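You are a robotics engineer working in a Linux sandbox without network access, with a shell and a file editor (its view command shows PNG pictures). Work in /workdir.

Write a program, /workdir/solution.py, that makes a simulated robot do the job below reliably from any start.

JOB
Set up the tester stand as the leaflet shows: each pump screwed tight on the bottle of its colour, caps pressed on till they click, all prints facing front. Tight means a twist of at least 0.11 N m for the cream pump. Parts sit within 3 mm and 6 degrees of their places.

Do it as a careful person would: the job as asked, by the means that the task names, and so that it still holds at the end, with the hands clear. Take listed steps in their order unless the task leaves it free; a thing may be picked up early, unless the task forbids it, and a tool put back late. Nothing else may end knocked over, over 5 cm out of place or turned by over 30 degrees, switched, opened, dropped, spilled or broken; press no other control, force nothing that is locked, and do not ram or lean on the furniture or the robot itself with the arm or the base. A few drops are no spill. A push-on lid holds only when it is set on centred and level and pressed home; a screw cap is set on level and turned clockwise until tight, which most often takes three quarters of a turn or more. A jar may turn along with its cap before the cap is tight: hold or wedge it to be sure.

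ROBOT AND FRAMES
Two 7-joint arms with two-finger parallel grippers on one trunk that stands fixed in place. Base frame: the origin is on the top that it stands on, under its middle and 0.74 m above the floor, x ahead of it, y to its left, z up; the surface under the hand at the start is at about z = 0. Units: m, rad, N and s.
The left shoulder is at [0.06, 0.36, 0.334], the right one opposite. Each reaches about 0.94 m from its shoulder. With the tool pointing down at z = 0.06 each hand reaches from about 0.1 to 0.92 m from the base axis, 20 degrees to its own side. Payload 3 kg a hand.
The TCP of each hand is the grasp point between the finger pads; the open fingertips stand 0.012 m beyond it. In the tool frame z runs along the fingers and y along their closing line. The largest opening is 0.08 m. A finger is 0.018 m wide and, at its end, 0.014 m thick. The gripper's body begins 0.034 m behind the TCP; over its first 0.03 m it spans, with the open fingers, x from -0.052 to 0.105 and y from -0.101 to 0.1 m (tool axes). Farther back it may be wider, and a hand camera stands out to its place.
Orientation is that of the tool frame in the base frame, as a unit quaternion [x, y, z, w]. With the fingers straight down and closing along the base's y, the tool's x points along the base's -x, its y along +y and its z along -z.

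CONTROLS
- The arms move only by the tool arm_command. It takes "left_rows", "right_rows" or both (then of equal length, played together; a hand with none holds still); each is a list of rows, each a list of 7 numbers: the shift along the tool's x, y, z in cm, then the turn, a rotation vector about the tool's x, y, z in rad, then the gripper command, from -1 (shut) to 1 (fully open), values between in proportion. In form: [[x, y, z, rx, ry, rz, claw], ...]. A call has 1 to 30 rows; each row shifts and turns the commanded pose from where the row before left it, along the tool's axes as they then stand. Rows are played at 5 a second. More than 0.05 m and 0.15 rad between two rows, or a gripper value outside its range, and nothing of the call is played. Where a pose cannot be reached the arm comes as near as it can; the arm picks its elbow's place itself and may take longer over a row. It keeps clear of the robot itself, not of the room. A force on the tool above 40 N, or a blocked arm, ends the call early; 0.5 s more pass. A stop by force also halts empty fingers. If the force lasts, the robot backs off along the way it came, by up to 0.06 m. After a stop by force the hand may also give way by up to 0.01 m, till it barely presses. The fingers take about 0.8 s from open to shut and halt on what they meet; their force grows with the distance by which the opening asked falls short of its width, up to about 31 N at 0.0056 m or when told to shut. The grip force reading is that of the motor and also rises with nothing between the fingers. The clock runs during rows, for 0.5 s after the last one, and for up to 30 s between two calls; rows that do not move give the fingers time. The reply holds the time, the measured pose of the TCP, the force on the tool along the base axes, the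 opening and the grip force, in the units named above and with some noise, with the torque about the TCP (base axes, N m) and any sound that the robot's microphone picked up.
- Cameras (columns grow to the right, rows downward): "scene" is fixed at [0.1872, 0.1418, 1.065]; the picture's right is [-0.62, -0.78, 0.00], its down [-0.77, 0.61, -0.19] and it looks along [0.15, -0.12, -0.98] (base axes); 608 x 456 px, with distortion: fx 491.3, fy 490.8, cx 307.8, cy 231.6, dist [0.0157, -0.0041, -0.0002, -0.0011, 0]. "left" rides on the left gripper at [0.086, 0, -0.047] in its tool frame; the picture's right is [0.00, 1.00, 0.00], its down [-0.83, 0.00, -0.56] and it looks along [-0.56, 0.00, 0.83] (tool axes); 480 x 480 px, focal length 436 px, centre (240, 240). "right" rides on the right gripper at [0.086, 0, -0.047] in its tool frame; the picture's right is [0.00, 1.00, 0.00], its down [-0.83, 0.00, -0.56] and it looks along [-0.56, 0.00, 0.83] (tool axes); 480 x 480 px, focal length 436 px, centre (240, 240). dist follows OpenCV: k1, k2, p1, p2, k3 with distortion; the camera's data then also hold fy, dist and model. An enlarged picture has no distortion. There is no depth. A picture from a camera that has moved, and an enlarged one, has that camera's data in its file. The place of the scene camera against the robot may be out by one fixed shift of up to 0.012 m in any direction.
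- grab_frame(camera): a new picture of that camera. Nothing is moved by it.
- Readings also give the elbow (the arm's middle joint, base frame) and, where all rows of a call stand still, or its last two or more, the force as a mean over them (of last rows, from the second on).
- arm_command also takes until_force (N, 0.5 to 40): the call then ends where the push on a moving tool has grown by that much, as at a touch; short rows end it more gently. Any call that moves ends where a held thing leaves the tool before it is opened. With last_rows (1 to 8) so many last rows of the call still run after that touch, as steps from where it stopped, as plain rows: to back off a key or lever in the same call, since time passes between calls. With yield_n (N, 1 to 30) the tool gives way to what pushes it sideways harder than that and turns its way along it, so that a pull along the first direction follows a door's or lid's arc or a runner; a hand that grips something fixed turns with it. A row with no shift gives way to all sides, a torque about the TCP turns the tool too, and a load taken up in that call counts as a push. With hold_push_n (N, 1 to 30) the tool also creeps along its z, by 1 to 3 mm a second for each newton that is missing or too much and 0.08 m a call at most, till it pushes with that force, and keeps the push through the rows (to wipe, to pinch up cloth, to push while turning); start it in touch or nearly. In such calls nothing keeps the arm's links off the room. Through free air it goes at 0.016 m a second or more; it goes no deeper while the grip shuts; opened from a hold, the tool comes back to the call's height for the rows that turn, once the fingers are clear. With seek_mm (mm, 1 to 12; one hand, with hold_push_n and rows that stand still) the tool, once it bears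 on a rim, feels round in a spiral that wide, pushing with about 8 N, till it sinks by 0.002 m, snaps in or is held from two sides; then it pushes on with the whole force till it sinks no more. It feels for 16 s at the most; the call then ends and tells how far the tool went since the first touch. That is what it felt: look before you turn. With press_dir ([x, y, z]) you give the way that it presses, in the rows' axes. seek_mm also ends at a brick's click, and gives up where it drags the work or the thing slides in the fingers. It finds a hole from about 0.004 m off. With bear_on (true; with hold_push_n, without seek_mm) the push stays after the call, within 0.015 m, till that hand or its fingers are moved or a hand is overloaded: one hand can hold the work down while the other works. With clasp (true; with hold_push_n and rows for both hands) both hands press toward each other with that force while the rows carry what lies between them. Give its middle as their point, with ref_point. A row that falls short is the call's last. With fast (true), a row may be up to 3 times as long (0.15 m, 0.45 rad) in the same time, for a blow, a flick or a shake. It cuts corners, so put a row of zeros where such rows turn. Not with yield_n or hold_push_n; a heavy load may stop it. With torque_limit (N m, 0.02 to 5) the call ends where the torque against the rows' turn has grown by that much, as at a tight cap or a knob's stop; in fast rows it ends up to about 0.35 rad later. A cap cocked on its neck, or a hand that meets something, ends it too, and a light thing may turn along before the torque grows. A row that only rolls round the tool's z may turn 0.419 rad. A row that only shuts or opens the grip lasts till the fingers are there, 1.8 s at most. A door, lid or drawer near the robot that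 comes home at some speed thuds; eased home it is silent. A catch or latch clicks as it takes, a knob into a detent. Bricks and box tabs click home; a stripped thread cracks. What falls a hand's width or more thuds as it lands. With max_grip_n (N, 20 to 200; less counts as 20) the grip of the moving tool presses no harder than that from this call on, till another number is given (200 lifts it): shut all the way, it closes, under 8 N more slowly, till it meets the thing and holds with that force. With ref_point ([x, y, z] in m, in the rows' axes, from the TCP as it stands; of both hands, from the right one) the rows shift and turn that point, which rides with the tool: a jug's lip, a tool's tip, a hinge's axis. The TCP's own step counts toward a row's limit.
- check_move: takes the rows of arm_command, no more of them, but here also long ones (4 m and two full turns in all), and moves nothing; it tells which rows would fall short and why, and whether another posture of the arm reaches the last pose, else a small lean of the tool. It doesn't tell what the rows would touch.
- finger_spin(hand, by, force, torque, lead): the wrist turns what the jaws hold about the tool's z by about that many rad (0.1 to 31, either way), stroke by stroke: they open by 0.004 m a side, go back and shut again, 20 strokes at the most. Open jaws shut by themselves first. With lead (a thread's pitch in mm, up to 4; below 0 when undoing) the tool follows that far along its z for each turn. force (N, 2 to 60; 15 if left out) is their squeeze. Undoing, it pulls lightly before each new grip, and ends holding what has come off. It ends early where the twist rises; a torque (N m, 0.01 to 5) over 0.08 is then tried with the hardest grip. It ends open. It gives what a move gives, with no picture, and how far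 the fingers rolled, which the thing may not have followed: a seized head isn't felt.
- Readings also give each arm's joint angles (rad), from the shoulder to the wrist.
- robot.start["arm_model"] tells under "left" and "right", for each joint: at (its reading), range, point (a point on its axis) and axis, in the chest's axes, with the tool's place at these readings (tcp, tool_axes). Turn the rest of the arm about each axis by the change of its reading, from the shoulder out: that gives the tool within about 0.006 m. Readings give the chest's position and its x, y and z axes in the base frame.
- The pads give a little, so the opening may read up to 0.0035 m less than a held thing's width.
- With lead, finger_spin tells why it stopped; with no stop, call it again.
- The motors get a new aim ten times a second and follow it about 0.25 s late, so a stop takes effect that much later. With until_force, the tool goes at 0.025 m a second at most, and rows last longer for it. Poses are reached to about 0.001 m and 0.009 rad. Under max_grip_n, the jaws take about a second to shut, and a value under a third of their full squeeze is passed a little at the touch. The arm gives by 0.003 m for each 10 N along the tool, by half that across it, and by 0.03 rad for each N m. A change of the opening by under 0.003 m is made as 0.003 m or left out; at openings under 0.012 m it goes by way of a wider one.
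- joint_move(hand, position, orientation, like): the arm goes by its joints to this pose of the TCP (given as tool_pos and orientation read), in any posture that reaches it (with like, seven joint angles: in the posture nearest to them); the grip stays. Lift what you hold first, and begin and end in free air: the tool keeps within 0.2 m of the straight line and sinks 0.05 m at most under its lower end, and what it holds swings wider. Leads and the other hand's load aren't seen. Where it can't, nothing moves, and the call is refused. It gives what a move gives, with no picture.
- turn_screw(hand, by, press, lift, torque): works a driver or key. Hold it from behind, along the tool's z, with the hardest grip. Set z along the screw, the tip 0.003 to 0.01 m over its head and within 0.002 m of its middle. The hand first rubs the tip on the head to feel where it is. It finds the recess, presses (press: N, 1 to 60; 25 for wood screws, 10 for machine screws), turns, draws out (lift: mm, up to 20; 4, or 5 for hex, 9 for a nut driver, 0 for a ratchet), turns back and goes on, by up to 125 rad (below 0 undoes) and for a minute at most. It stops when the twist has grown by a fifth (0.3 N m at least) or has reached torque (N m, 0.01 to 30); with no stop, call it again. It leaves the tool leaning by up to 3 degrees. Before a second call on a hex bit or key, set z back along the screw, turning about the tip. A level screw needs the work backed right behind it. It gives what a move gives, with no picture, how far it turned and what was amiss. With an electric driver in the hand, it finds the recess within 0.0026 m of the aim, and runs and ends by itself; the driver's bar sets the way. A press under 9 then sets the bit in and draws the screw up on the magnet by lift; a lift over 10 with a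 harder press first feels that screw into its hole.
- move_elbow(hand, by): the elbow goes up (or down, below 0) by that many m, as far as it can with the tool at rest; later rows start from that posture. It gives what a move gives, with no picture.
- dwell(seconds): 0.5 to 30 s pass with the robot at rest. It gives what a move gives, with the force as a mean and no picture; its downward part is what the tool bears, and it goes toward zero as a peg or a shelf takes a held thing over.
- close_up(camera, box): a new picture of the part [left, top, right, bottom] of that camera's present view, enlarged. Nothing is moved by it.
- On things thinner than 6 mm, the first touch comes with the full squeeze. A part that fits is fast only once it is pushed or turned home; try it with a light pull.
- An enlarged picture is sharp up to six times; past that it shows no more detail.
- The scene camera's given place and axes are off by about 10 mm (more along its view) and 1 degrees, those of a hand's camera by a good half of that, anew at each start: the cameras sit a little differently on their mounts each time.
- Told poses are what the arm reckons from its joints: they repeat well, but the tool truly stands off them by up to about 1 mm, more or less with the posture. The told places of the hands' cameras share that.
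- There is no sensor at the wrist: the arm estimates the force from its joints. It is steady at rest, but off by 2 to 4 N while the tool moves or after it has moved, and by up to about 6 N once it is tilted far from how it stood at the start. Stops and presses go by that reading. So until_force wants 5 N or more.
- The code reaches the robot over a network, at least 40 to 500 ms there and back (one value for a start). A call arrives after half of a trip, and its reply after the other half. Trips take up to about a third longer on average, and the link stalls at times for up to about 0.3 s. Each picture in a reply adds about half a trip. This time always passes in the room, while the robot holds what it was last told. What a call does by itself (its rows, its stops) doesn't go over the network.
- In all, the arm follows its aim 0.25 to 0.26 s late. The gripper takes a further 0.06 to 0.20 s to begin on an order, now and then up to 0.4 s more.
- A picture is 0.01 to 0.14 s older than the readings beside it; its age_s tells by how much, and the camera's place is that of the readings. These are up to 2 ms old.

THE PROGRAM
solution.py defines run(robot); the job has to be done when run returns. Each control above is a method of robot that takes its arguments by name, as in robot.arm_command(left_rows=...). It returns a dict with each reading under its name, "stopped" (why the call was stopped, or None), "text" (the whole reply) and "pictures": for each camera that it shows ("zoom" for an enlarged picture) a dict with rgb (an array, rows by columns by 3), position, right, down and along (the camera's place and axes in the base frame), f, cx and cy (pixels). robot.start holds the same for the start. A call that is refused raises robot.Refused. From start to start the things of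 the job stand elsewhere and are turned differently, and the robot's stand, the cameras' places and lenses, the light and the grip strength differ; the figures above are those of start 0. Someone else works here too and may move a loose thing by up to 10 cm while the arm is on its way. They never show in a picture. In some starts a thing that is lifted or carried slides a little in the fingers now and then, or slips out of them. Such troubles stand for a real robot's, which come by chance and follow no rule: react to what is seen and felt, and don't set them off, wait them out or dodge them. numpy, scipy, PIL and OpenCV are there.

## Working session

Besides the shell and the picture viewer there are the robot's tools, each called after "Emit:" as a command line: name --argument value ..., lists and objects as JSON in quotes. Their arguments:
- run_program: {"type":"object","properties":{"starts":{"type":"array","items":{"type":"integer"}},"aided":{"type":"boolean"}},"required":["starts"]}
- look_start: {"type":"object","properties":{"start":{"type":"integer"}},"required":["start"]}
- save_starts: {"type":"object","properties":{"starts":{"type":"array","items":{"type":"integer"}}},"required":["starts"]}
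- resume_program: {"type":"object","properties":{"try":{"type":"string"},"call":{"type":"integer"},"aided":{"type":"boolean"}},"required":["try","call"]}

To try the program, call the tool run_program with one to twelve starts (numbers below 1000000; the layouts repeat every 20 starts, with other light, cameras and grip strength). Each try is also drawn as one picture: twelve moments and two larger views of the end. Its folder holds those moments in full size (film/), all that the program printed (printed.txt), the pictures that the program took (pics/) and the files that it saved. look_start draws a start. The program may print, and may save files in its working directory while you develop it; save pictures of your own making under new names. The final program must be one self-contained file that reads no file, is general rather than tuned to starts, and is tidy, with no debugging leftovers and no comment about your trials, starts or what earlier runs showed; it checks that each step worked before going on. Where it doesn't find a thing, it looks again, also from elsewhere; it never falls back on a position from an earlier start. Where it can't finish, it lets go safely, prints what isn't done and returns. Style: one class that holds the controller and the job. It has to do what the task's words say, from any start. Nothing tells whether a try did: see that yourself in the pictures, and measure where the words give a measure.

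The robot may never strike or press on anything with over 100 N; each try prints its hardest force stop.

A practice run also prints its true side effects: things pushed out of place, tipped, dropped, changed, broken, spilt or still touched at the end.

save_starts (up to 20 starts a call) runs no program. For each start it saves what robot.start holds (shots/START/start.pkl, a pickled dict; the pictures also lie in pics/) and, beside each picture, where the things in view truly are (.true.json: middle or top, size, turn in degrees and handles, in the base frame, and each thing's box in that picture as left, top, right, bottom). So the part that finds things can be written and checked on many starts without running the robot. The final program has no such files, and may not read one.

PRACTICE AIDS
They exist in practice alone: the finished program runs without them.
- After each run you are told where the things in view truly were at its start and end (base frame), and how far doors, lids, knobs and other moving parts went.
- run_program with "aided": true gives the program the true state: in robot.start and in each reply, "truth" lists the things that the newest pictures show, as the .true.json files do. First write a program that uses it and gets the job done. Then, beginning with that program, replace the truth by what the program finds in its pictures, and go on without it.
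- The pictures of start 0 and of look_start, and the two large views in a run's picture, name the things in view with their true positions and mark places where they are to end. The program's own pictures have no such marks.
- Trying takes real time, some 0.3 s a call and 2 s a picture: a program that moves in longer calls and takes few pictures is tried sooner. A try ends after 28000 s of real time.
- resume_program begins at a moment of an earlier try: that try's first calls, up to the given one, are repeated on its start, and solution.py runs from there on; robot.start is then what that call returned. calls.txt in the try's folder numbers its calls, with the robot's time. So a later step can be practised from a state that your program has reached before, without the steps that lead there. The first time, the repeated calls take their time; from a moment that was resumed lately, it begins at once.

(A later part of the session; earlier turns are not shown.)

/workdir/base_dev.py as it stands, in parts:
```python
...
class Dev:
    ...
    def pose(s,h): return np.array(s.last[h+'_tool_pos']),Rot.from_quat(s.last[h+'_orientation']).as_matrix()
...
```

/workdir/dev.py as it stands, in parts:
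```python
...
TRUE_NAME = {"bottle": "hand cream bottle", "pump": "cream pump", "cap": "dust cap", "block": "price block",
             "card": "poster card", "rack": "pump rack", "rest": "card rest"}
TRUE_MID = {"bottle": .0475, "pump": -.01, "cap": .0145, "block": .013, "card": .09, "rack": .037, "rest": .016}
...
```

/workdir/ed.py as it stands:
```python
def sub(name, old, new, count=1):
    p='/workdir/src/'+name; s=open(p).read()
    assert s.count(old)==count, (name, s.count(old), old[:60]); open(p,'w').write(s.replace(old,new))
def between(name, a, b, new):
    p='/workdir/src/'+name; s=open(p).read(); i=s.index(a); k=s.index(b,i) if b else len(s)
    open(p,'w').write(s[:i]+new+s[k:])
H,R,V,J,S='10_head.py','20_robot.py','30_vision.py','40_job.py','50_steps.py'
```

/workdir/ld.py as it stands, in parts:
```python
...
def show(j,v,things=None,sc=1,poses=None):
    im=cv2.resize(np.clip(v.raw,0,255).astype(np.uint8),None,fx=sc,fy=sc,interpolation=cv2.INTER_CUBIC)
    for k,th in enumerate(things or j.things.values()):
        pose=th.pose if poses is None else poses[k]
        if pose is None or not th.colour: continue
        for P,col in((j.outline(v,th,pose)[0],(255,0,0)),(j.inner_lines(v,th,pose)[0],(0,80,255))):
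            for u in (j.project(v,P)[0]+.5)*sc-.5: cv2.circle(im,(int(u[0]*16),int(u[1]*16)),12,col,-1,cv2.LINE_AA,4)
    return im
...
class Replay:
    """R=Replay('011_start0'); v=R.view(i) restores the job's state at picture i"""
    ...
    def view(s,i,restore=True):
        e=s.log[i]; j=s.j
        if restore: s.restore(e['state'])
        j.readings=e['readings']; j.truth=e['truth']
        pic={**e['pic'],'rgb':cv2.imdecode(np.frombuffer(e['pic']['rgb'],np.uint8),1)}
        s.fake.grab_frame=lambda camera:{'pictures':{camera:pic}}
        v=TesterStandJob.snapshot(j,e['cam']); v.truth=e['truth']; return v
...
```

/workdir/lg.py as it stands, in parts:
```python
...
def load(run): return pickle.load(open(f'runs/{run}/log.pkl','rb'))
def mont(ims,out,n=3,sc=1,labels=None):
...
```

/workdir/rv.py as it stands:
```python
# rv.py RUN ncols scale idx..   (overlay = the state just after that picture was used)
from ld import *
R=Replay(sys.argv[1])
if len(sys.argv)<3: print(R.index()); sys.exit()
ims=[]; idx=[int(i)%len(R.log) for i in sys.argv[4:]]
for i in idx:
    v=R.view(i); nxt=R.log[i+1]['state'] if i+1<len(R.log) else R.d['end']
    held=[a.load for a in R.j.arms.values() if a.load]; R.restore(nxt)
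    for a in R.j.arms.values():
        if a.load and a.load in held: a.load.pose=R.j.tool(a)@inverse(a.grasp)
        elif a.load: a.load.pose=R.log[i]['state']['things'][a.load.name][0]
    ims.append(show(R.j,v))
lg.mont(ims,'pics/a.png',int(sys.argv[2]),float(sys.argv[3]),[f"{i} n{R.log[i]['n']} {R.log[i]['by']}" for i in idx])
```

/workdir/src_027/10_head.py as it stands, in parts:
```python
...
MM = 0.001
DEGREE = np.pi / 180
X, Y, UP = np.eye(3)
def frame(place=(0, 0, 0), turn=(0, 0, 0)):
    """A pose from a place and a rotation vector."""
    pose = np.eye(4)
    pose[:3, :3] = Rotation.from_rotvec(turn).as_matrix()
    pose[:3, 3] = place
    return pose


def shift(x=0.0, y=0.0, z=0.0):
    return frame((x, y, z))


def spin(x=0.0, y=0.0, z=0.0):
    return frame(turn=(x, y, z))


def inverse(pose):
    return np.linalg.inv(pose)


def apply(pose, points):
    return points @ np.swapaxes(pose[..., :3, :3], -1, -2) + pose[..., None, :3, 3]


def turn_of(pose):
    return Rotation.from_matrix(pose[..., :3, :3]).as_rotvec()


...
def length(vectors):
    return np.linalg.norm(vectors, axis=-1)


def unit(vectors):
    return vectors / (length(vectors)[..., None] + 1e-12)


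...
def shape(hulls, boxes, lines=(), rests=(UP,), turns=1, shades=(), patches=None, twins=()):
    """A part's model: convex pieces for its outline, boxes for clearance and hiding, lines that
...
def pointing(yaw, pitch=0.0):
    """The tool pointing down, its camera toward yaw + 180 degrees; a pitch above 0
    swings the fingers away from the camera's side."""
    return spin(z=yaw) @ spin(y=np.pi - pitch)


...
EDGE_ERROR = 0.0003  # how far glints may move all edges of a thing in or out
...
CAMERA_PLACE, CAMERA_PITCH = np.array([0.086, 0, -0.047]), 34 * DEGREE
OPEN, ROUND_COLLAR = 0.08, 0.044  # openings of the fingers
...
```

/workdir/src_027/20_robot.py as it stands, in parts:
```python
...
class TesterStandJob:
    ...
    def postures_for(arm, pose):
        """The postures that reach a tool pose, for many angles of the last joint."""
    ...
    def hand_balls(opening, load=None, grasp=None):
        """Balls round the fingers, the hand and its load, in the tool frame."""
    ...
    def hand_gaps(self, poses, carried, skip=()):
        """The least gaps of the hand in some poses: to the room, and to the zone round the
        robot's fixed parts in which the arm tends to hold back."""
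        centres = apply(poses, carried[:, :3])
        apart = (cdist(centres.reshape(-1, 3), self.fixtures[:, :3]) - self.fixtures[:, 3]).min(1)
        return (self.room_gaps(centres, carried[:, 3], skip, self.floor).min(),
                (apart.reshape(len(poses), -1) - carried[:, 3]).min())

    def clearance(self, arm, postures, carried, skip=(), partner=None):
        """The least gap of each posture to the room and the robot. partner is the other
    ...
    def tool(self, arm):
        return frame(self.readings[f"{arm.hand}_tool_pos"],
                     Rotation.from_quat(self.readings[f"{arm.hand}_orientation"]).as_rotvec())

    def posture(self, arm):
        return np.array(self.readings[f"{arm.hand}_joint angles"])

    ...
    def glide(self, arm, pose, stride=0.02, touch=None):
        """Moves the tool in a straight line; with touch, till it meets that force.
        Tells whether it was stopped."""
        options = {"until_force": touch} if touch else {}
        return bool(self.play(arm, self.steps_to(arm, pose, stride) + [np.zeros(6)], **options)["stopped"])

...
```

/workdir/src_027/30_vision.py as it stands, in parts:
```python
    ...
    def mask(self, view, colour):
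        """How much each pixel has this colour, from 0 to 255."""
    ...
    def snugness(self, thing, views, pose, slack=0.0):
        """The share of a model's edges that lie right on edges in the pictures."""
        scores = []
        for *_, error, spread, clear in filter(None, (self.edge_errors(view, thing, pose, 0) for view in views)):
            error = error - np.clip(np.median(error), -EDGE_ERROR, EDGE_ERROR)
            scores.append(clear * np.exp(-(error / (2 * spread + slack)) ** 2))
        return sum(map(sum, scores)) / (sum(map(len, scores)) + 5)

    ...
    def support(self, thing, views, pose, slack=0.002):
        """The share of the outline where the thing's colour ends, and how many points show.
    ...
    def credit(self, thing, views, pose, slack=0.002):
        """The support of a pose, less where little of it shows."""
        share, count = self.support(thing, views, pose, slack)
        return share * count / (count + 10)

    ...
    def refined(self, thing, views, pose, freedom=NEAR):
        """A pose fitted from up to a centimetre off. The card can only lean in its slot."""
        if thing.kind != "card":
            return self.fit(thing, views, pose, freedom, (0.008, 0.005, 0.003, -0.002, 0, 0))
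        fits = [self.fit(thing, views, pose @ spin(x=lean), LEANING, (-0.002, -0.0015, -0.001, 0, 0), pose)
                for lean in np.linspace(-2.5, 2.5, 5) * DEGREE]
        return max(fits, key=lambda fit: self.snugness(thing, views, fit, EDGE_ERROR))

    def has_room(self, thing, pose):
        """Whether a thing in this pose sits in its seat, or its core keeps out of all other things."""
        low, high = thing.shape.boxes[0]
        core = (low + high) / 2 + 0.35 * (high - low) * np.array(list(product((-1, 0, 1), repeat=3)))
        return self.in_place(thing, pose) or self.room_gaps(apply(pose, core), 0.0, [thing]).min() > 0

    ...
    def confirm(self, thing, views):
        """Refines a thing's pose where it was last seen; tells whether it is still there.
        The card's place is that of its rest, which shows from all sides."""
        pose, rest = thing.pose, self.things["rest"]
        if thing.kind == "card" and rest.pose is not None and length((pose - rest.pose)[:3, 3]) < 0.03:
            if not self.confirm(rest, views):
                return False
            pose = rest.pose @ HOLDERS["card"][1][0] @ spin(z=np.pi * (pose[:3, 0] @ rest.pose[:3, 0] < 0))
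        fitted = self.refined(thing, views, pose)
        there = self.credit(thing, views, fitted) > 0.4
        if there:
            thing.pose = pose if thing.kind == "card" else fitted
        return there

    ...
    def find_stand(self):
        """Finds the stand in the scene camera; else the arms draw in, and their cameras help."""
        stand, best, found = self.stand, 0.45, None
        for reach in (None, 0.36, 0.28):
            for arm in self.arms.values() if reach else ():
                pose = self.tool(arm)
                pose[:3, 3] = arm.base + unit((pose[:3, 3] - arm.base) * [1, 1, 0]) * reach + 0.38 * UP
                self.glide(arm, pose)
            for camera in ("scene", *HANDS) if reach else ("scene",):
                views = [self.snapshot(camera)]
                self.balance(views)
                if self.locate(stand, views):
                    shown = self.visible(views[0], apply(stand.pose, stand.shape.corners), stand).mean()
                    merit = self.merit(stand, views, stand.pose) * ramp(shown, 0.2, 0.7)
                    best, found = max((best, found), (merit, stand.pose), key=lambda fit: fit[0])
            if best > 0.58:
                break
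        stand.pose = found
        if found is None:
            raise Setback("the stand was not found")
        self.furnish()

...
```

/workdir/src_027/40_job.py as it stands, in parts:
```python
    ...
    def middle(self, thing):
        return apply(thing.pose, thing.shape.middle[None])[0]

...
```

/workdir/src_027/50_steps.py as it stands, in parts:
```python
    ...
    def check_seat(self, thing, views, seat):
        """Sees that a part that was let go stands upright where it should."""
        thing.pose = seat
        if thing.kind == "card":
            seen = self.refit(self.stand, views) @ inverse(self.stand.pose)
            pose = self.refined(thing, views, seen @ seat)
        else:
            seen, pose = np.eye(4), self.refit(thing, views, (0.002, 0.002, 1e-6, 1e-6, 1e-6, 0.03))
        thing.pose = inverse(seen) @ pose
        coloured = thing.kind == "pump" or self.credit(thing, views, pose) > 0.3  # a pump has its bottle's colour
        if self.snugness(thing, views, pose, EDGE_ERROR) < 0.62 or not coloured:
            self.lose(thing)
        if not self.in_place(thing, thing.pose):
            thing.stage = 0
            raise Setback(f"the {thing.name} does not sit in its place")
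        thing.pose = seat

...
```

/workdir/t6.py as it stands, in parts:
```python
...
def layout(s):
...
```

View /workdir/pics/a.png

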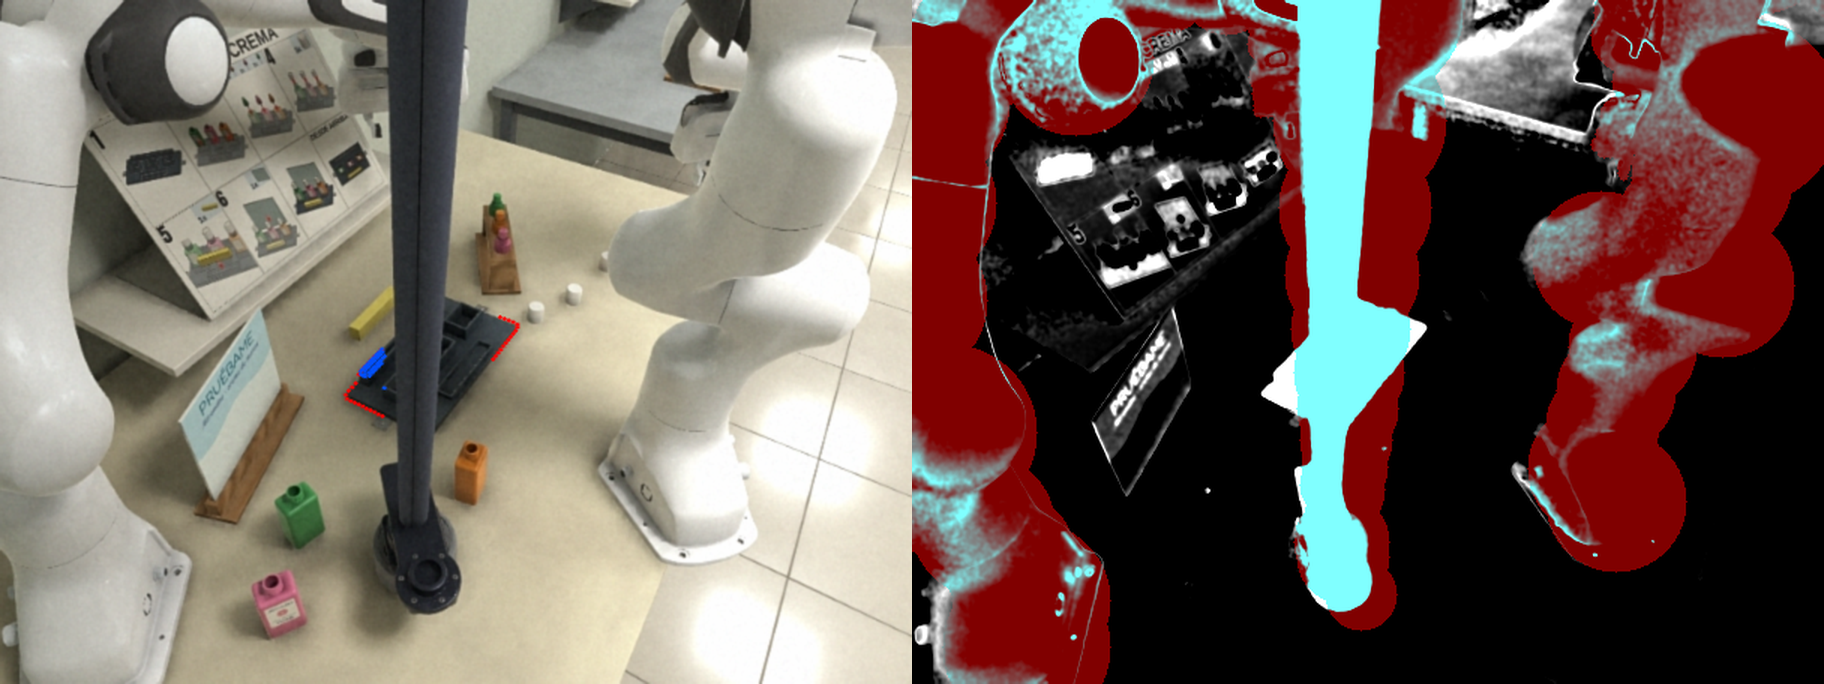

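```bash
cd /workdir; cat t6.py; cat t50.py; sed -n 125,200p src/20_robot.py
```

```text
# offline planning on the true layouts
from ld import *
import re
def layout(s):
    j=job(s); T={}
    for f in glob.glob(f'shots/{s}/**/*.true.json',recursive=True):
        d=json.load(open(f)); d=d if isinstance(d,list) else d.get('things',d)
        for t in d: T.setdefault((t['name'],*np.round(t['centre'],2)),t)
    lf=[t for t in T.values() if t['name']=='leaflet'][0]
    j.find_stand=None
    if lf['yaw']>-60: P=frame((.395,-.17,0) if lf['centre'][0]>.59 else (.3246,-.0993,0),(0,0,-45*DEGREE))
    else: P=frame((.36,{0:.1}.get(s,min((.1,-.1,-.2,.2,0),key=lambda y:abs(y-lf['centre'][1]))),0),(0,0,-np.pi/2))
    j.leaf=apply(inverse(P),np.array([lf['centre']]))[0]; j.stand.pose=P; j.furnish(); j.floor=0
    for t in T.values():
        kind={v:k for k,v in TRUE_NAME.items()}.get(t['name'])
        if not kind: continue
        pose=frame(np.array(t['centre'])-[0,0,TRUE_MID[kind]],(0,0,t['yaw']*DEGREE))
        if kind in('bottle','cap','block','rest','rack'): pose[2,3]=0
        c=[x for x in j.things.values() if x.kind==kind and x.pose is None]
        if c: c[0].pose=pose
    j.readings=dict(j.readings)
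    for a in j.arms.values(): j.readings[f'{a.hand}_joint angles']=j.parking(a)*[0.3,1,1,1,1,1,1]
    for t in j.things.values(): t.votes=np.array([1.,0,-10,-10][:len(t.shape.twins)])
    return j
def chain(j,th,onward,later={}):
    '''moves th (in thought) till it can go on; returns text, ok'''
    out=[]
    for _ in range(5):
        with j.imagining(later): plan=j.plan(th,onward)
        if plan: return out,plan
        same = UP if upright(th.pose) else unit(th.pose[2, :3])
        for goal in () if th.kind in HOLDERS and upright(th.pose) else (*j.quarter_turns(th), same):
            p=j.plan_move(th,goal,onward,later)
            if p: break
        else: return out,None
        arm,g,way,down=p; out.append(f"{arm.hand[0]}{goal.round(1)}c{way.cost:.0f}+{down.cost:.0f}".replace(' ',''))
        th.pose=down.spot@inverse(resting(th.shape,goal))@resting(th.shape,np.round(goal))
    return out,None
def onward_of(j,step):
    th,base,*e=step.action.args; return partial(j.way_in,th,th.seat@(e[0] if e else np.eye(4)),base)
if __name__=='__main__':
  for s in map(int,sys.argv[1:]):
    j=layout(s); out=[]; t0=time.time(); steps=j.steps()
    B=j.things['block']; later={n:t.seat for n,t in j.things.items() if t.kind in('bottle','pump','cap')}
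    if B.pose is not None:
        o,p=chain(j,B,onward_of(j,steps[-2]),later); out+=['STAGE']*len(o)+o+['NOSTAGE']*(not p)
    for st in steps[2:]:
        th,f=st.thing,st.action.func
        if th.pose is None: out.append('?'); th.pose=th.seat; continue
        try:
            if f==j.tighten: arm,q,low,arc=j.plan_strokes(th); out.append(f'{arm.hand[0]}{arc:.1f}' if arc<2.29 else '')
            elif f==j.press_home: arm,touch,way=j.plan_press(th); out.append(f'pr{np.arccos(-touch[2,2])/DEGREE:.0f}' if touch[2,2]>-.99 else '')
            else:
                on=onward_of(j,st); o,p=chain(j,th,on); out+=o
                if not p: raise Setback()
                arm,g,way=p; w2=on(arm,g)
                out.append(f"{th.kind[:3]}:{arm.hand[0]}{np.arccos(-g[2,2])/DEGREE:.0f}°{way.cost:.0f}+{w2.cost:.0f}"+(f'x{g[0,3]/MM:.0f}' if th.kind=='card' else '')); j.active=arm
        except Setback as e: out.append('FAIL '+th.kind)
        th.pose=th.seat
    print(s,f'{time.time()-t0:.0f}s',' '.join(filter(None,out)),flush=True)
# stress test: a part lies somewhere after a fall; is there a plan?
from ld import *
import t6
def case(seed):
    r=np.random.default_rng(seed); s=seed%20; j=t6.layout(s); steps=[st for st in j.steps()[2:] if st.action.func==j.install]
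    k=r.integers(len(steps)-1); th=steps[k].thing
    for st in steps[:k]: st.thing.pose=st.thing.seat
    origin=(th.pose if th.pose is not None else th.seat)[:3,3]*[1,1,0]; seat=th.seat[:3,3]*[1,1,0]
    for _ in range(500):
        u=r.random(); p=origin+r.normal(0,0.05,3) if u<0.5 else seat+r.normal(0,0.09,3) if u<0.75 else origin+(seat-origin)*r.random()+r.normal(0,0.05,3)
        up=th.shape.rests[r.integers(len(th.shape.rests))]; up=up if th.kind=='pump' else up*r.choice([-1,1]) if not (th.kind=='bottle' and up[2]) else up
        pose=frame(p*[1,1,0],UP*r.uniform(0,6.28))@resting(th.shape,up); C=apply(pose,th.shape.corners); C=np.vstack([C,(C[:,None]+C[None]).reshape(-1,3)/2])
        if j.room_gaps(C,0.0,[th]).min()>0.002 and min(length(C[:,:2]-b[:2]).min()-rr for b,rr in ((np.zeros(3),0.06),*((a.base,0.085) for a in j.arms.values())))>0: break
    th.pose=pose; th.votes[0]=5
    return j,th,steps[k],up
if __name__=='__main__':
    for seed in range(int(sys.argv[1]),int(sys.argv[2]),int(sys.argv[3])):
        j,th,st,up=case(seed); t=time.time(); p0=th.pose; gap=j.room_gaps(apply(p0,th.shape.corners),0.0,[th]).min()
        o,p=t6.chain(j,th,t6.onward_of(j,st))
        print(seed,'OK  ' if p else 'FAIL',th.name,up.round(1),p0[:2,3].round(2),'st',apply(inverse(j.stand.pose),p0[None,:3,3])[0,:2].round(2),f'gap {gap/MM:.0f}',o,p and f'{p[2].cost:.0f}',f'{time.time()-t:.0f}s',flush=True)
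    def arm_balls(self, arm, postures, carried):
        """Centres and radii of an arm's balls and of those that its tool carries."""
        links = self.link_poses(arm, postures)
        own = links[..., arm.links, :, :]
        centres = np.concatenate([turned(own[..., :3, :3], arm.centres) + own[..., :3, 3],
                                  apply(links[..., 7, :, :] @ arm.tool, carried[:, :3])], -2)
        return centres, np.append(arm.radii, carried[:, 3])

    def carried_by(self, arm):
        return self.hand_balls(self.width(arm), arm.load, arm.grasp)

    def other(self, arm):
        return self.arms[HANDS[1 - HANDS.index(arm.hand)]]

    # Clearance

    def room_gaps(self, centres, radii, skip=(), floor=-1.0, within=0.06):
        """How far each ball stays off the things and above a floor; at most within."""
        points = centres.reshape(-1, 3)
        radii = np.broadcast_to(radii, centres.shape[:-1]).ravel()
        gaps = np.minimum(points[:, 2] - radii - floor, within)
        held = [arm.load for arm in self.arms.values()]
        for thing in self.things.values():
            if thing.pose is None or any(thing is spared for spared in (*skip, *held)):
                continue
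            local, boxes = (points - thing.pose[:3, 3]) @ thing.pose[:3, :3], thing.shape.boxes
            if thing.shape.round:
                local = np.column_stack([length(local[:, :2]), 0 * radii, local[:, 2]])
            outside = np.maximum(boxes[:, 0].min(0) - local, local - boxes[:, 1].max(0)).max(1)
            near = np.flatnonzero(outside - radii < within)
            local = local[near, None]
            apart = length(np.maximum(np.maximum(boxes[:, 0] - local, local - boxes[:, 1]), 0))
            gaps[near] = np.minimum(gaps[near], apart.min(1, initial=1) - radii[near])
        return gaps.reshape(centres.shape[:-1])

    def hand_gaps(self, poses, carried, skip=()):
        """The least gaps of the hand in some poses: to the room, and to the zone round the
        robot's fixed parts in which the arm tends to hold back."""
        centres = apply(poses, carried[:, :3])
        apart = (cdist(centres.reshape(-1, 3), self.fixtures[:, :3]) - self.fixtures[:, 3]).min(1)
        return (self.room_gaps(centres, carried[:, 3], skip, self.floor).min(),
                (apart.reshape(len(poses), -1) - carried[:, 3]).min())

    def clearance(self, arm, postures, carried, skip=(), partner=None):
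        """The least gap of each posture to the room and the robot. partner is the other
        arm's posture, if not its present one."""
        other = self.other(arm)
        centres, radii = self.arm_balls(arm, postures, carried)
        links = np.append(arm.links, np.full(len(carried), 7))
        moving, outer, inner = links >= 2, links >= 5, links <= 2
        moved = centres[:, moving]
        gaps = self.room_gaps(moved, radii[moving], skip, self.floor).min(1)
        fixed, sizes = self.arm_balls(other, self.posture(other) if partner is None else partner,
                                      self.carried_by(other))
        boom = np.linspace(POLE[-1, :3], self.robot.start["pictures"]["scene"]["position"], 6)
        fixed = np.vstack([fixed, POLE[:, :3], boom])
        sizes = np.concatenate([sizes + 0.007, POLE[:, 3], np.full(len(boom), 0.08)])
        points = moved.reshape(-1, 3)
        near = (np.maximum(points.min(0) - fixed, fixed - points.max(0)).max(1) - sizes) < 0.13
        apart = (cdist(points, fixed[near]) - sizes[near]).min(1, initial=1)
        gaps = np.minimum(gaps, (apart.reshape(len(postures), -1) - radii[moving]).min(1))
        for first, second, spare in ((outer, inner, 0.01), (links == 7, (links == 4) | (links == 3), 0.0)):
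            apart = length(centres[:, first, None] - centres[:, None, second])
            gaps = np.minimum(gaps, (apart - radii[first, None] - radii[second]).min((1, 2)) + spare)
        return gaps

    # Readings and plain moves

    def call(self, control, **arguments):
        """Calls the robot, and keeps track of what the hands hold."""
        reply = getattr(self.robot, control)(**arguments)
        if "left_tool_pos" in reply:
            self.readings = reply
        self.clicked |= "snap" in (reply.get("heard") or "")
        for arm in self.arms.values():
            if arm.load:
```

```bash
cd /workdir; cat > t61.py <<'E'
from ld import *
import t6
for s in range(20):
    j=t6.layout(s); j.readings=j.robot.start; out=[]
    for a in j.arms.values():
        T=j.tool(a); o=[]; prev=T
        for reach,h,turn in ((0.36,.38,0),(0.28,.40,0),(0.28,.40,60),(0.28,.40,100)):
            p=spin(z=-np.sign(a.base[1])*turn*DEGREE)@T; p[:3,3]=a.base+unit((T[:3,3]-a.base)*[1,1,0])*reach+h*UP
            line=np.array([frame(prev[:3,3]+(p-prev)[:3,3]*u)@ (lambda M:(M.__setitem__((slice(0,3),3),0),M)[1])(prev@spin(*turn_of(inverse(prev)@p)*u)) for u in np.linspace(0,1,8)]); prev=p
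            g=j.hand_gaps(line,j.hand_balls(OPEN))[0]
            q=j.postures_for(a,p); q=q[length(q-j.posture(a)).argmin()]; c=j.clearance(a,q[None],j.hand_balls(OPEN))[0]
            eye=p@shift(*CAMERA_PLACE)@spin(y=-CAMERA_PITCH); P=apply(inverse(eye)@j.stand.pose,j.stand.shape.corners); sh=(abs(P[:,:2]/P[:,2:]).max(1)<.54).mean()
            o.append(f'{g/MM:3.0f}/{c/MM:3.0f}/{sh:.1f}')
        out.append(f'{a.base[:2].round(2)}{T[:3,3].round(2)} '+' '.join(o))
    print(s,j.stand.pose[:2,3].round(2),' | '.join(out))
E
OMP_NUM_THREADS=1 python t61.py
```

```text
0 [0.36 0.1 ] [0.06 0.36][0.57 0.38 0.35]  60/ 60/0.1  60/ 60/0.3  60/ 60/1.0  60/ 60/1.0 | [ 0.06 -0.36][ 0.48 -0.05  0.25]  60/ 60/0.4  60/ 60/0.3  60/ 60/1.0  60/ 60/1.0
1 [ 0.36 -0.2 ] [0.06 0.36][ 0.55 -0.1   0.29]  60/ 60/0.2  60/ 17/0.1  60/ 14/1.0  60/ 32/1.0 | [ 0.06 -0.36][ 0.38 -0.45  0.26]  60/ 60/0.2  60/ 60/0.5  60/ 60/1.0  60/ 60/1.0
2 [0.36 0.2 ] [0.06 0.36][0.43 0.51 0.26]  60/ 60/0.2  60/ 60/0.4  60/ 60/1.0  60/ 60/1.0 | [ 0.06 -0.36][0.56 0.1  0.28]  60/ 60/0.2  60/ 60/0.1  60/ 60/1.0  60/ 60/1.0
3 [0.36 0.2 ] [0.06 0.36][0.5  0.47 0.34]  60/ 60/0.2  60/ 60/0.5  60/ 60/1.0  60/ 60/1.0 | [ 0.06 -0.36][0.56 0.05 0.32]  60/-37/0.1  60/ -4/0.0  60/ 40/1.0  60/ 60/1.0
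4 [ 0.4  -0.17] [0.06 0.36][ 0.56 -0.06  0.34]  60/ 60/0.1  60/ 60/0.1  60/ 60/1.0  60/ 60/1.0 | [ 0.06 -0.36][ 0.39 -0.48  0.3 ]  60/ 60/0.1  60/ 60/0.4  60/ 60/1.0  60/ 60/1.0
5 [ 0.36 -0.1 ] [0.06 0.36][ 0.64 -0.    0.34]  18/ 49/0.2  60/ 60/0.2  60/ 60/1.0  60/ 60/1.0 | [ 0.06 -0.36][ 0.43 -0.48  0.27]  60/ 60/0.0  60/ 60/0.1  60/ 60/1.0  60/ 60/1.0
6 [0.36 0.1 ] [0.06 0.36][0.55 0.38 0.26]  56/  5/0.1  60/ 19/0.3  60/-12/1.0  60/-14/1.0 | [ 0.06 -0.36][ 0.53 -0.18  0.28]  60/ 60/0.0  60/ 60/0.1  60/ 60/1.0  60/ 60/1.0
7 [ 0.4  -0.17] [0.06 0.36][ 0.57 -0.07  0.35]  60/ 60/0.1  60/ 60/0.1  60/ 60/1.0  60/ 60/1.0 | [ 0.06 -0.36][ 0.38 -0.55  0.3 ]  60/ 60/0.0  60/ 60/0.2  60/ 60/1.0  60/ 60/1.0
8 [ 0.4  -0.17] [0.06 0.36][ 0.53 -0.04  0.34]  60/ 60/0.1  60/ 60/0.1  60/ 60/1.0  60/ 60/1.0 | [ 0.06 -0.36][ 0.36 -0.55  0.28]  60/ 60/0.0  60/ 60/0.1  60/ 60/1.0  60/ 60/1.0
9 [ 0.32 -0.1 ] [0.06 0.36][ 0.6  -0.03  0.35]  27/ 60/0.0  60/ 60/0.1  60/ 60/1.0  60/ 60/1.0 | [ 0.06 -0.36][ 0.38 -0.49  0.31]  60/ 60/0.0  60/ 60/0.0  60/ 60/1.0  60/ 60/1.0
10 [0.36 0.1 ] [0.06 0.36][0.52 0.45 0.35]  60/ 53/0.0  60/ 54/0.2  60/ 32/1.0  60/ 15/1.0 | [ 0.06 -0.36][ 0.62 -0.14  0.31]  27/ 60/0.1  60/ 60/0.1  60/ 60/1.0  60/ 60/1.0
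11 [0.36 0.2 ] [0.06 0.36][0.42 0.55 0.36]  60/ 60/0.1  60/ 60/0.3  60/ 60/1.0  60/ 60/1.0 | [ 0.06 -0.36][0.48 0.08 0.26]  60/ 60/0.2  60/ 60/0.2  60/ 60/1.0  60/ 60/1.0
12 [ 0.36 -0.1 ] [0.06 0.36][ 0.58 -0.07  0.3 ]  55/ 60/0.4  60/ 60/0.4  60/ 60/1.0  60/ 60/1.0 | [ 0.06 -0.36][ 0.41 -0.51  0.33]  60/ 60/0.0  60/ 60/0.0  60/ 60/1.0  60/ 60/1.0
13 [ 0.4  -0.17] [0.06 0.36][ 0.53 -0.01  0.26]  21/ 60/0.1  60/ 60/0.1  60/ 60/1.0  60/ 60/1.0 | [ 0.06 -0.36][ 0.41 -0.5   0.26]  60/ 60/0.1  60/ 60/0.4  60/ 60/1.0  60/ 60/1.0
14 [0.36 0.  ] [0.06 0.36][0.48 0.04 0.25]  60/ 60/0.6  60/ 60/0.6  60/ 60/1.0  60/ 60/1.0 | [ 0.06 -0.36][ 0.49 -0.42  0.35]  60/ 60/0.0  60/ 60/0.0  60/ 60/1.0  60/ 60/1.0
15 [ 0.36 -0.2 ] [0.06 0.36][ 0.6  -0.1   0.26]  21/ 23/0.2  60/ 15/0.1  60/ 12/1.0  60/ 27/1.0 | [ 0.06 -0.36][ 0.4  -0.54  0.32]  60/ 60/0.1  60/ 60/0.3  60/ 60/1.0  60/ 60/1.0
16 [ 0.36 -0.1 ] [0.06 0.36][ 0.61 -0.04  0.26]   7/ 60/0.4  60/ 60/0.3  60/ 60/1.0  60/ 60/1.0 | [ 0.06 -0.36][ 0.5  -0.45  0.26]  60/ 60/0.0  60/ 60/0.2  60/ 60/1.0  60/ 60/1.0
17 [ 0.36 -0.1 ] [0.06 0.36][ 0.49 -0.    0.29]  60/ 60/0.5  60/ 60/0.4  60/ 60/1.0  60/ 60/1.0 | [ 0.06 -0.36][ 0.45 -0.44  0.31]  60/ 60/0.0  60/ 60/0.2  60/ 60/1.0  60/ 60/1.0
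18 [ 0.36 -0.2 ] [0.06 0.36][ 0.6  -0.03  0.27]  30/ 32/0.0  60/ 17/0.0  60/ 12/1.0  60/ 18/1.0 | [ 0.06 -0.36][ 0.42 -0.51  0.33]  60/ 60/0.2  60/ 60/0.4  60/ 60/1.0  60/ 60/1.0
19 [0.36 0.  ] [0.06 0.36][0.55 0.09 0.34]  60/ 60/0.4  60/ 60/0.5  60/ 60/1.0  60/ 60/1.0 | [ 0.06 -0.36][ 0.47 -0.25  0.29]  60/ 60/0.2  60/ 60/0.3  60/ 60/1.0  60/ 60/1.0
```

```bash
cd /workdir; python - <<'E'
from ed import *
sub(V,'''        for reach in (None, 0.36, 0.28):
            for arm in self.arms.values() if reach else ():
                pose = self.tool(arm)
                pose[:3, 3] = arm.base + unit((pose[:3, 3] - arm.base) * [1, 1, 0]) * reach + 0.38 * UP
                self.glide(arm, pose)
''','''        for reach, inward in ((None, 0), (0.36, 0), (0.3, 60), (0.3, 100)):
            for arm in self.arms.values() if reach else ():
                place = arm.base + unit((self.tool(arm)[:3, 3] - arm.base) * [1, 1, 0]) * reach + 0.38 * UP
                self.glide(arm, shift(*place) @ pointing(-np.sign(arm.base[1]) * inward * DEGREE))
''')
E
OMP_NUM_THREADS=1 python - <<'E'
from ld import *
R=Replay('027_start2020'); j=R.j; ims=[]
for i in (87,88,89,90,91,92):
    v=R.view(i); th=j.things['cap 3']
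    if th.pose is None: th.pose=R.log[89]['state']['things']['cap 3'][0]
    f=j.refined(th,[v],th.pose); print(i,R.log[i]['by'],j.support(th,[v],th.pose),j.credit(th,[v],f),j.snugness(th,[v],f,EDGE_ERROR),(f-th.pose)[:3,3]/MM)
    if i in(88,89,90): ims+=[show(j,v,[th]),cv2.cvtColor(j.mask(v,'white'),cv2.COLOR_GRAY2RGB)]
lg.mont(ims[::2]+ims[1::2],'pics/a.png',3,1,['']*6)
E
```

```text
87 look_at<search (np.float64(0.9619429590017826), 44) 0.7856935366739288 0.8751169523111556 [ 0.0113  0.0373 -0.    ]
88 look_at<search (np.float64(0.5764705882352942), 42) 0.4641025641025642 0.8028132409973507 [-0.0566 -0.0758 -0.    ]
89 take<take (np.float64(0.872092398603277), 73) 0.8428104575163399 0.7775176412181573 [-1.8157  0.0293 -0.    ]
90 take<take (np.float64(0.3134482075658546), 99) 0.28908112264513647 0.7986281685888448 [-0.6592 -1.213   0.    ]
91 look_at<search (np.float64(0.9766488413547237), 44) 0.7956427015250546 0.888271796770492 [-0.1809 -0.2264  0.    ]
92 look_at<search (np.float64(0.5608799617407939), 41) 0.4501345636293733 0.7640392217803486 [-0.1041 -0.1042 -0.    ]
```

View /workdir/pics/a.png

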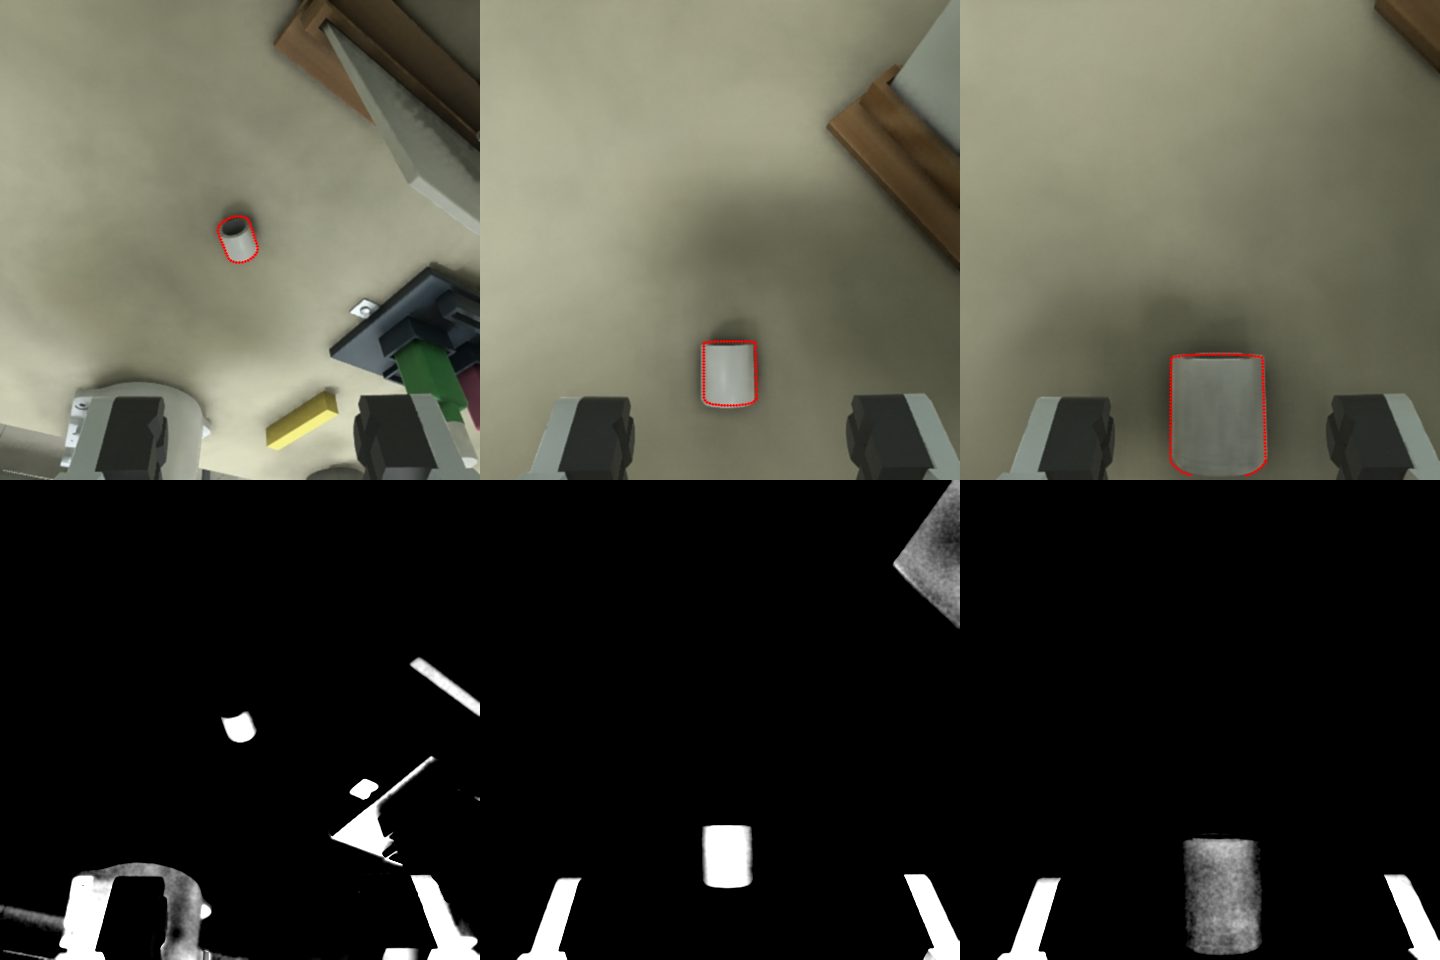

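```bash
cd /workdir; cat > t62.py <<'E'
from ld import *
import os
out=[]
for d in sorted(glob.glob('runs/02[1-7]_*/log.pkl'))[int(sys.argv[1])::2]:
    run=d.split('/')[1]
    try: R=Replay(run)
    except Exception as e: print(run,e); continue
    j=R.j
    for i,e in enumerate(R.log):
        if not e['by'].startswith('take') or not e['truth']: continue
        v=R.view(i); T=j.tool(j.arms[e['cam']])
        c=[t for t in j.things.values() if t.seat is not None and t.pose is not None and t.stage==0]
        if not c: continue
        def off(t):
            w=j.middle(t)-T[:3,3]; return min(length(w[:2]),length(np.cross(w,T[:3,2])))
        th=min(c,key=off)
        if th.kind=='card': continue
        mid=(th.pose@shift(z=TRUE_MID[th.kind]))[:3,3]; dist=min([length(mid-t['centre']) for t in e['truth'] if t['name']==TRUE_NAME[th.kind]] or [1])
        for fake in (0,1):
            pose=shift(0.045*fake*np.cos(i),0.045*fake*np.sin(i))@th.pose
            if fake and not j.has_room(th,pose): continue
            f=j.refined(th,[v],pose); n=j.support(th,[v],pose)[1]
            out.append((run,i,th.name,fake,dist,n,j.credit(th,[v],f),j.snugness(th,[v],f,EDGE_ERROR)))
pickle.dump(out,open(f't62_{sys.argv[1]}.pkl','wb'))
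E
export OMP_NUM_THREADS=1; (timeout 550 python t62.py 0 & timeout 550 python t62.py 1; wait); python - <<'E'
import pickle,numpy as np
o=pickle.load(open('/workdir/t62_0.pkl','rb'))+pickle.load(open('/workdir/t62_1.pkl','rb'))
P=[x for x in o if not x[3] and x[4]<0.006 and x[5]>15]; A=[x for x in o if (x[3] or x[4]>0.015) and x[5]>15]
print(len(P),len(A)); f=lambda x:f'{x[0]} {x[1]} {x[2]} fake{x[3]} d{x[4]*1000:.0f} n{x[5]} c{x[6]:.2f} s{x[7]:.2f}'
print('present, weakest'); [print(f(x)) for x in sorted(P,key=lambda x:x[6])[:14]]
print('absent, best'); [print(f(x)) for x in sorted(A,key=lambda x:-x[6]-x[7])[:14]]
print('absent, best edges'); [print(f(x)) for x in sorted(A,key=lambda x:-x[7])[:6]]
E
```

```text
556 526
present, weakest
027_start2020 102 cap 3 fake0 d3 n93 c0.27 s0.78
027_start2020 90 cap 3 fake0 d3 n99 c0.29 s0.80
027_start2020 106 cap 3 fake0 d3 n99 c0.29 s0.78
027_start2020 98 cap 3 fake0 d3 n105 c0.30 s0.49
027_start2020 114 cap 3 fake0 d2 n102 c0.31 s0.80
027_start2020 110 cap 3 fake0 d3 n99 c0.31 s0.81
027_start2020 94 cap 3 fake0 d3 n97 c0.31 s0.94
027_start2031 83 cap 2 fake0 d1 n80 c0.34 s0.89
021_start1009 81 cap 1 fake0 d3 n73 c0.38 s0.53
027_start2023 83 cap 2 fake0 d1 n81 c0.47 s0.90
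024_start1001 100 cap 2 fake0 d2 n71 c0.48 s0.50
027_start2039 75 cap 2 fake0 d1 n76 c0.52 s0.89
027_start2034 83 cap 3 fake0 d1 n79 c0.54 s0.87
021_start1009 96 cap 3 fake0 d1 n64 c0.56 s0.79
absent, best
024_start1013 96 block fake1 d1 n73 c0.84 s0.89
027_start2025 86 block fake1 d1 n49 c0.72 s0.79
024_start1017 85 block fake1 d0 n30 c0.68 s0.78
027_start2020 106 cap 3 fake1 d3 n83 c0.60 s0.70
021_start1001 60 green bottle fake1 d1 n56 c0.61 s0.64
024_start1018 24 block fake1 d1 n99 c0.55 s0.66
027_start2023 94 block fake1 d1 n107 c0.48 s0.57
021_start1001 41 block fake1 d1 n121 c0.42 s0.49
027_start2024 19 green bottle fake1 d1 n30 c0.40 s0.49
027_start2032 25 green bottle fake1 d1 n88 c0.40 s0.48
021_start1011 96 block fake1 d0 n38 c0.36 s0.53
024_start1001 156 cap 2 fake1 d1 n65 c0.70 s0.12
027_start2023 30 pink bottle fake1 d1 n117 c0.24 s0.47
027_start2039 59 orange pump fake1 d0 n85 c0.07 s0.55
absent, best edges
024_start1013 96 block fake1 d1 n73 c0.84 s0.89
027_start2025 86 block fake1 d1 n49 c0.72 s0.79
024_start1017 85 block fake1 d0 n30 c0.68 s0.78
027_start2020 106 cap 3 fake1 d3 n83 c0.60 s0.70
024_start1018 24 block fake1 d1 n99 c0.55 s0.66
021_start1001 60 green bottle fake1 d1 n56 c0.61 s0.64
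```

```bash
cd /workdir; python - <<'E'
from ed import *
sub(V,'''        there = self.credit(thing, views, fitted) > 0.4
''','''        there = self.credit(thing, views, fitted) > (0.15 if self.snugness(thing, views, fitted, EDGE_ERROR) > 0.45 else 0.4)
''')
sub(S,'self.credit(thing, views, pose) > 0.3  #','self.credit(thing, views, pose) > 0.2  #')
E
OMP_NUM_THREADS=1 python - <<'E'
import pickle,glob
for d in sorted(glob.glob('runs/02[1-7]_*/log.pkl')):
    L=pickle.load(open(d,'rb'))['log']; o=[]
    for i,e in enumerate(L):
        c=[t for t in e['truth'] if t['name']=='poster card']
        if e['by'].startswith('let_go') and c and c[0]['centre'][2]>0.0995 and L[i-1]['by'].startswith('let_go'): o.append(f"{i}:{c[0]['centre']} t{c[0]['tilt']}")
    if o: print(d[5:18],*o)
E
sed -n '/^56[0-9] /,/^58[0-9] /p' runs/027_start2039/moves.txt | cut -c1-190 | head -16; OMP_NUM_THREADS=1 python rv.py 027_start2039 4 1 94 95 98 99 100 101 112 113
```

```text
021_start1008 103:[0.438, -0.127, 0.102] t0
021_start1009 116:[0.368, -0.057, 0.102] t0
021_start1011 109:[0.42, 0.2, 0.102] t0
021_start1019 101:[0.417, 0.0, 0.102] t2 109:[0.42, 0.0, 0.102] t0
024_start1007 115:[0.438, -0.127, 0.102] t0
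024_start1010 116:[0.42, 0.1, 0.102] t0
024_start1013 109:[0.438, -0.127, 0.102] t0
024_start1015 100:[0.42, -0.2, 0.102] t0
024_start1016 105:[0.42, -0.101, 0.102] t0
024_start1017 98:[0.42, -0.099, 0.102] t0
024_start1018 117:[0.42, -0.2, 0.102] t0
027_start2022 99:[0.42, 0.2, 0.102] t0
027_start2024 97:[0.438, -0.127, 0.102] t0
027_start2025 100:[0.42, -0.1, 0.102] t0
027_start2026 103:[0.42, 0.05, 0.102] t0
027_start2028 104:[0.438, -0.127, 0.102] t0
027_start2031 120:[0.42, 0.199, 0.102] t0
027_start2034 102:[0.423, 0.001, 0.102] t2 110:[0.42, 0.0, 0.102] t0
027_start2039 101:[0.423, 0.0, 0.102] t2 111:[0.417, -0.001, 0.102] t2 127:[0.42, 0.016, 0.114] t7
560 1101s p110 r arm_c let_go<install<attempt<attempt<work<run<<modu [0.4204, 0.0001, 0.1862] F [1.3, 3.0, 1.2] w 0.0079  
561 1103s p110 r arm_c glide<let_go<install<attempt<attempt<work<run [0.4208, -0.0002, 0.2264] F [-0.4, 0.3, -1.4] w 0.0079  
563 1105s p111 r arm_c glide<let_go<install<attempt<attempt<work<run [0.4208, -0.0002, 0.3095] F [-0.6, 0.7, -1.2] w 0.0079  
565 1112s p112 r joint swing<swing<travel<take_turn<take<take<fetch< [0.4708, -0.5168, 0.2457] F [0.5, 2.0, 0.4] w 0.0079  
566 1116s p112 r joint swing<swing<travel<take_turn<take<take<fetch< [0.0487, -0.7448, 0.4129] F [1.1, 2.2, -0.3] w 0.0079  
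567 1119s p112 l joint swing<travel<take_turn<take<take<fetch<instal [0.4137, -0.0007, 0.3053] F [0.1, -0.7, -1.2] w 0.0  
568 1120s p112 l arm_c set_fingers<take<take<fetch<install<attempt<a [0.4138, -0.0007, 0.3052] F [0.2, -0.7, -1.2] w 0.0261  
570 1122s p113 l arm_c glide<take<take<fetch<install<attempt<attempt [0.4138, -0.001, 0.2167] F [0.2, 0.2, -1.8] w 0.0261  
572 1125s p114 l arm_c glide<grip<take<take<fetch<install<attempt<at [0.4139, -0.0011, 0.1819] F [-0.4, -0.2, -1.5] w 0.0261  
573 1126s p114 l arm_c set_fingers<grip<take<take<fetch<install<atte [0.4141, -0.0011, 0.182] F [1.1, -0.3, -1.6] w 0.004  
574 1127s p114 l arm_c glide<lift<take<take<fetch<install<attempt<at [0.4138, -0.0009, 0.1825] F [-0.3, 0.3, -1.4] w 0.004 stopped in row 4 (left hand): the force on the tool passed its limi
575 1128s p114 l arm_c glide<lift<take<take<fetch<install<attempt<at [0.4132, -0.0006, 0.1834] F [0.4, 0.5, -1.0] w 0.004 stopped in row 2 (left hand): the force on the tool passed its limit
576 1134s p114 l joint swing<swing<travel<take_turn<hover<set_in<ins [0.5058, -0.1179, 0.5518] F [-0.6, -0.4, -0.9] w 0.004  
577 1136s p114 l joint swing<swing<travel<take_turn<hover<set_in<ins [0.3033, -0.155, 0.9259] F [-1.2, -1.6, -1.6] w 0.004  
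578 1139s p114 l joint swing<swing<travel<take_turn<hover<set_in<ins [0.5058, -0.1149, 0.5093] F [-0.2, -0.6, -1.4] w 0.004  
579 1141s p114 l joint swing<swing<travel<take_turn<hover<set_in<ins [0.4195, 0.0004, 0.3051] F [-0.1, -1.9, -1.7] w 0.004  
```

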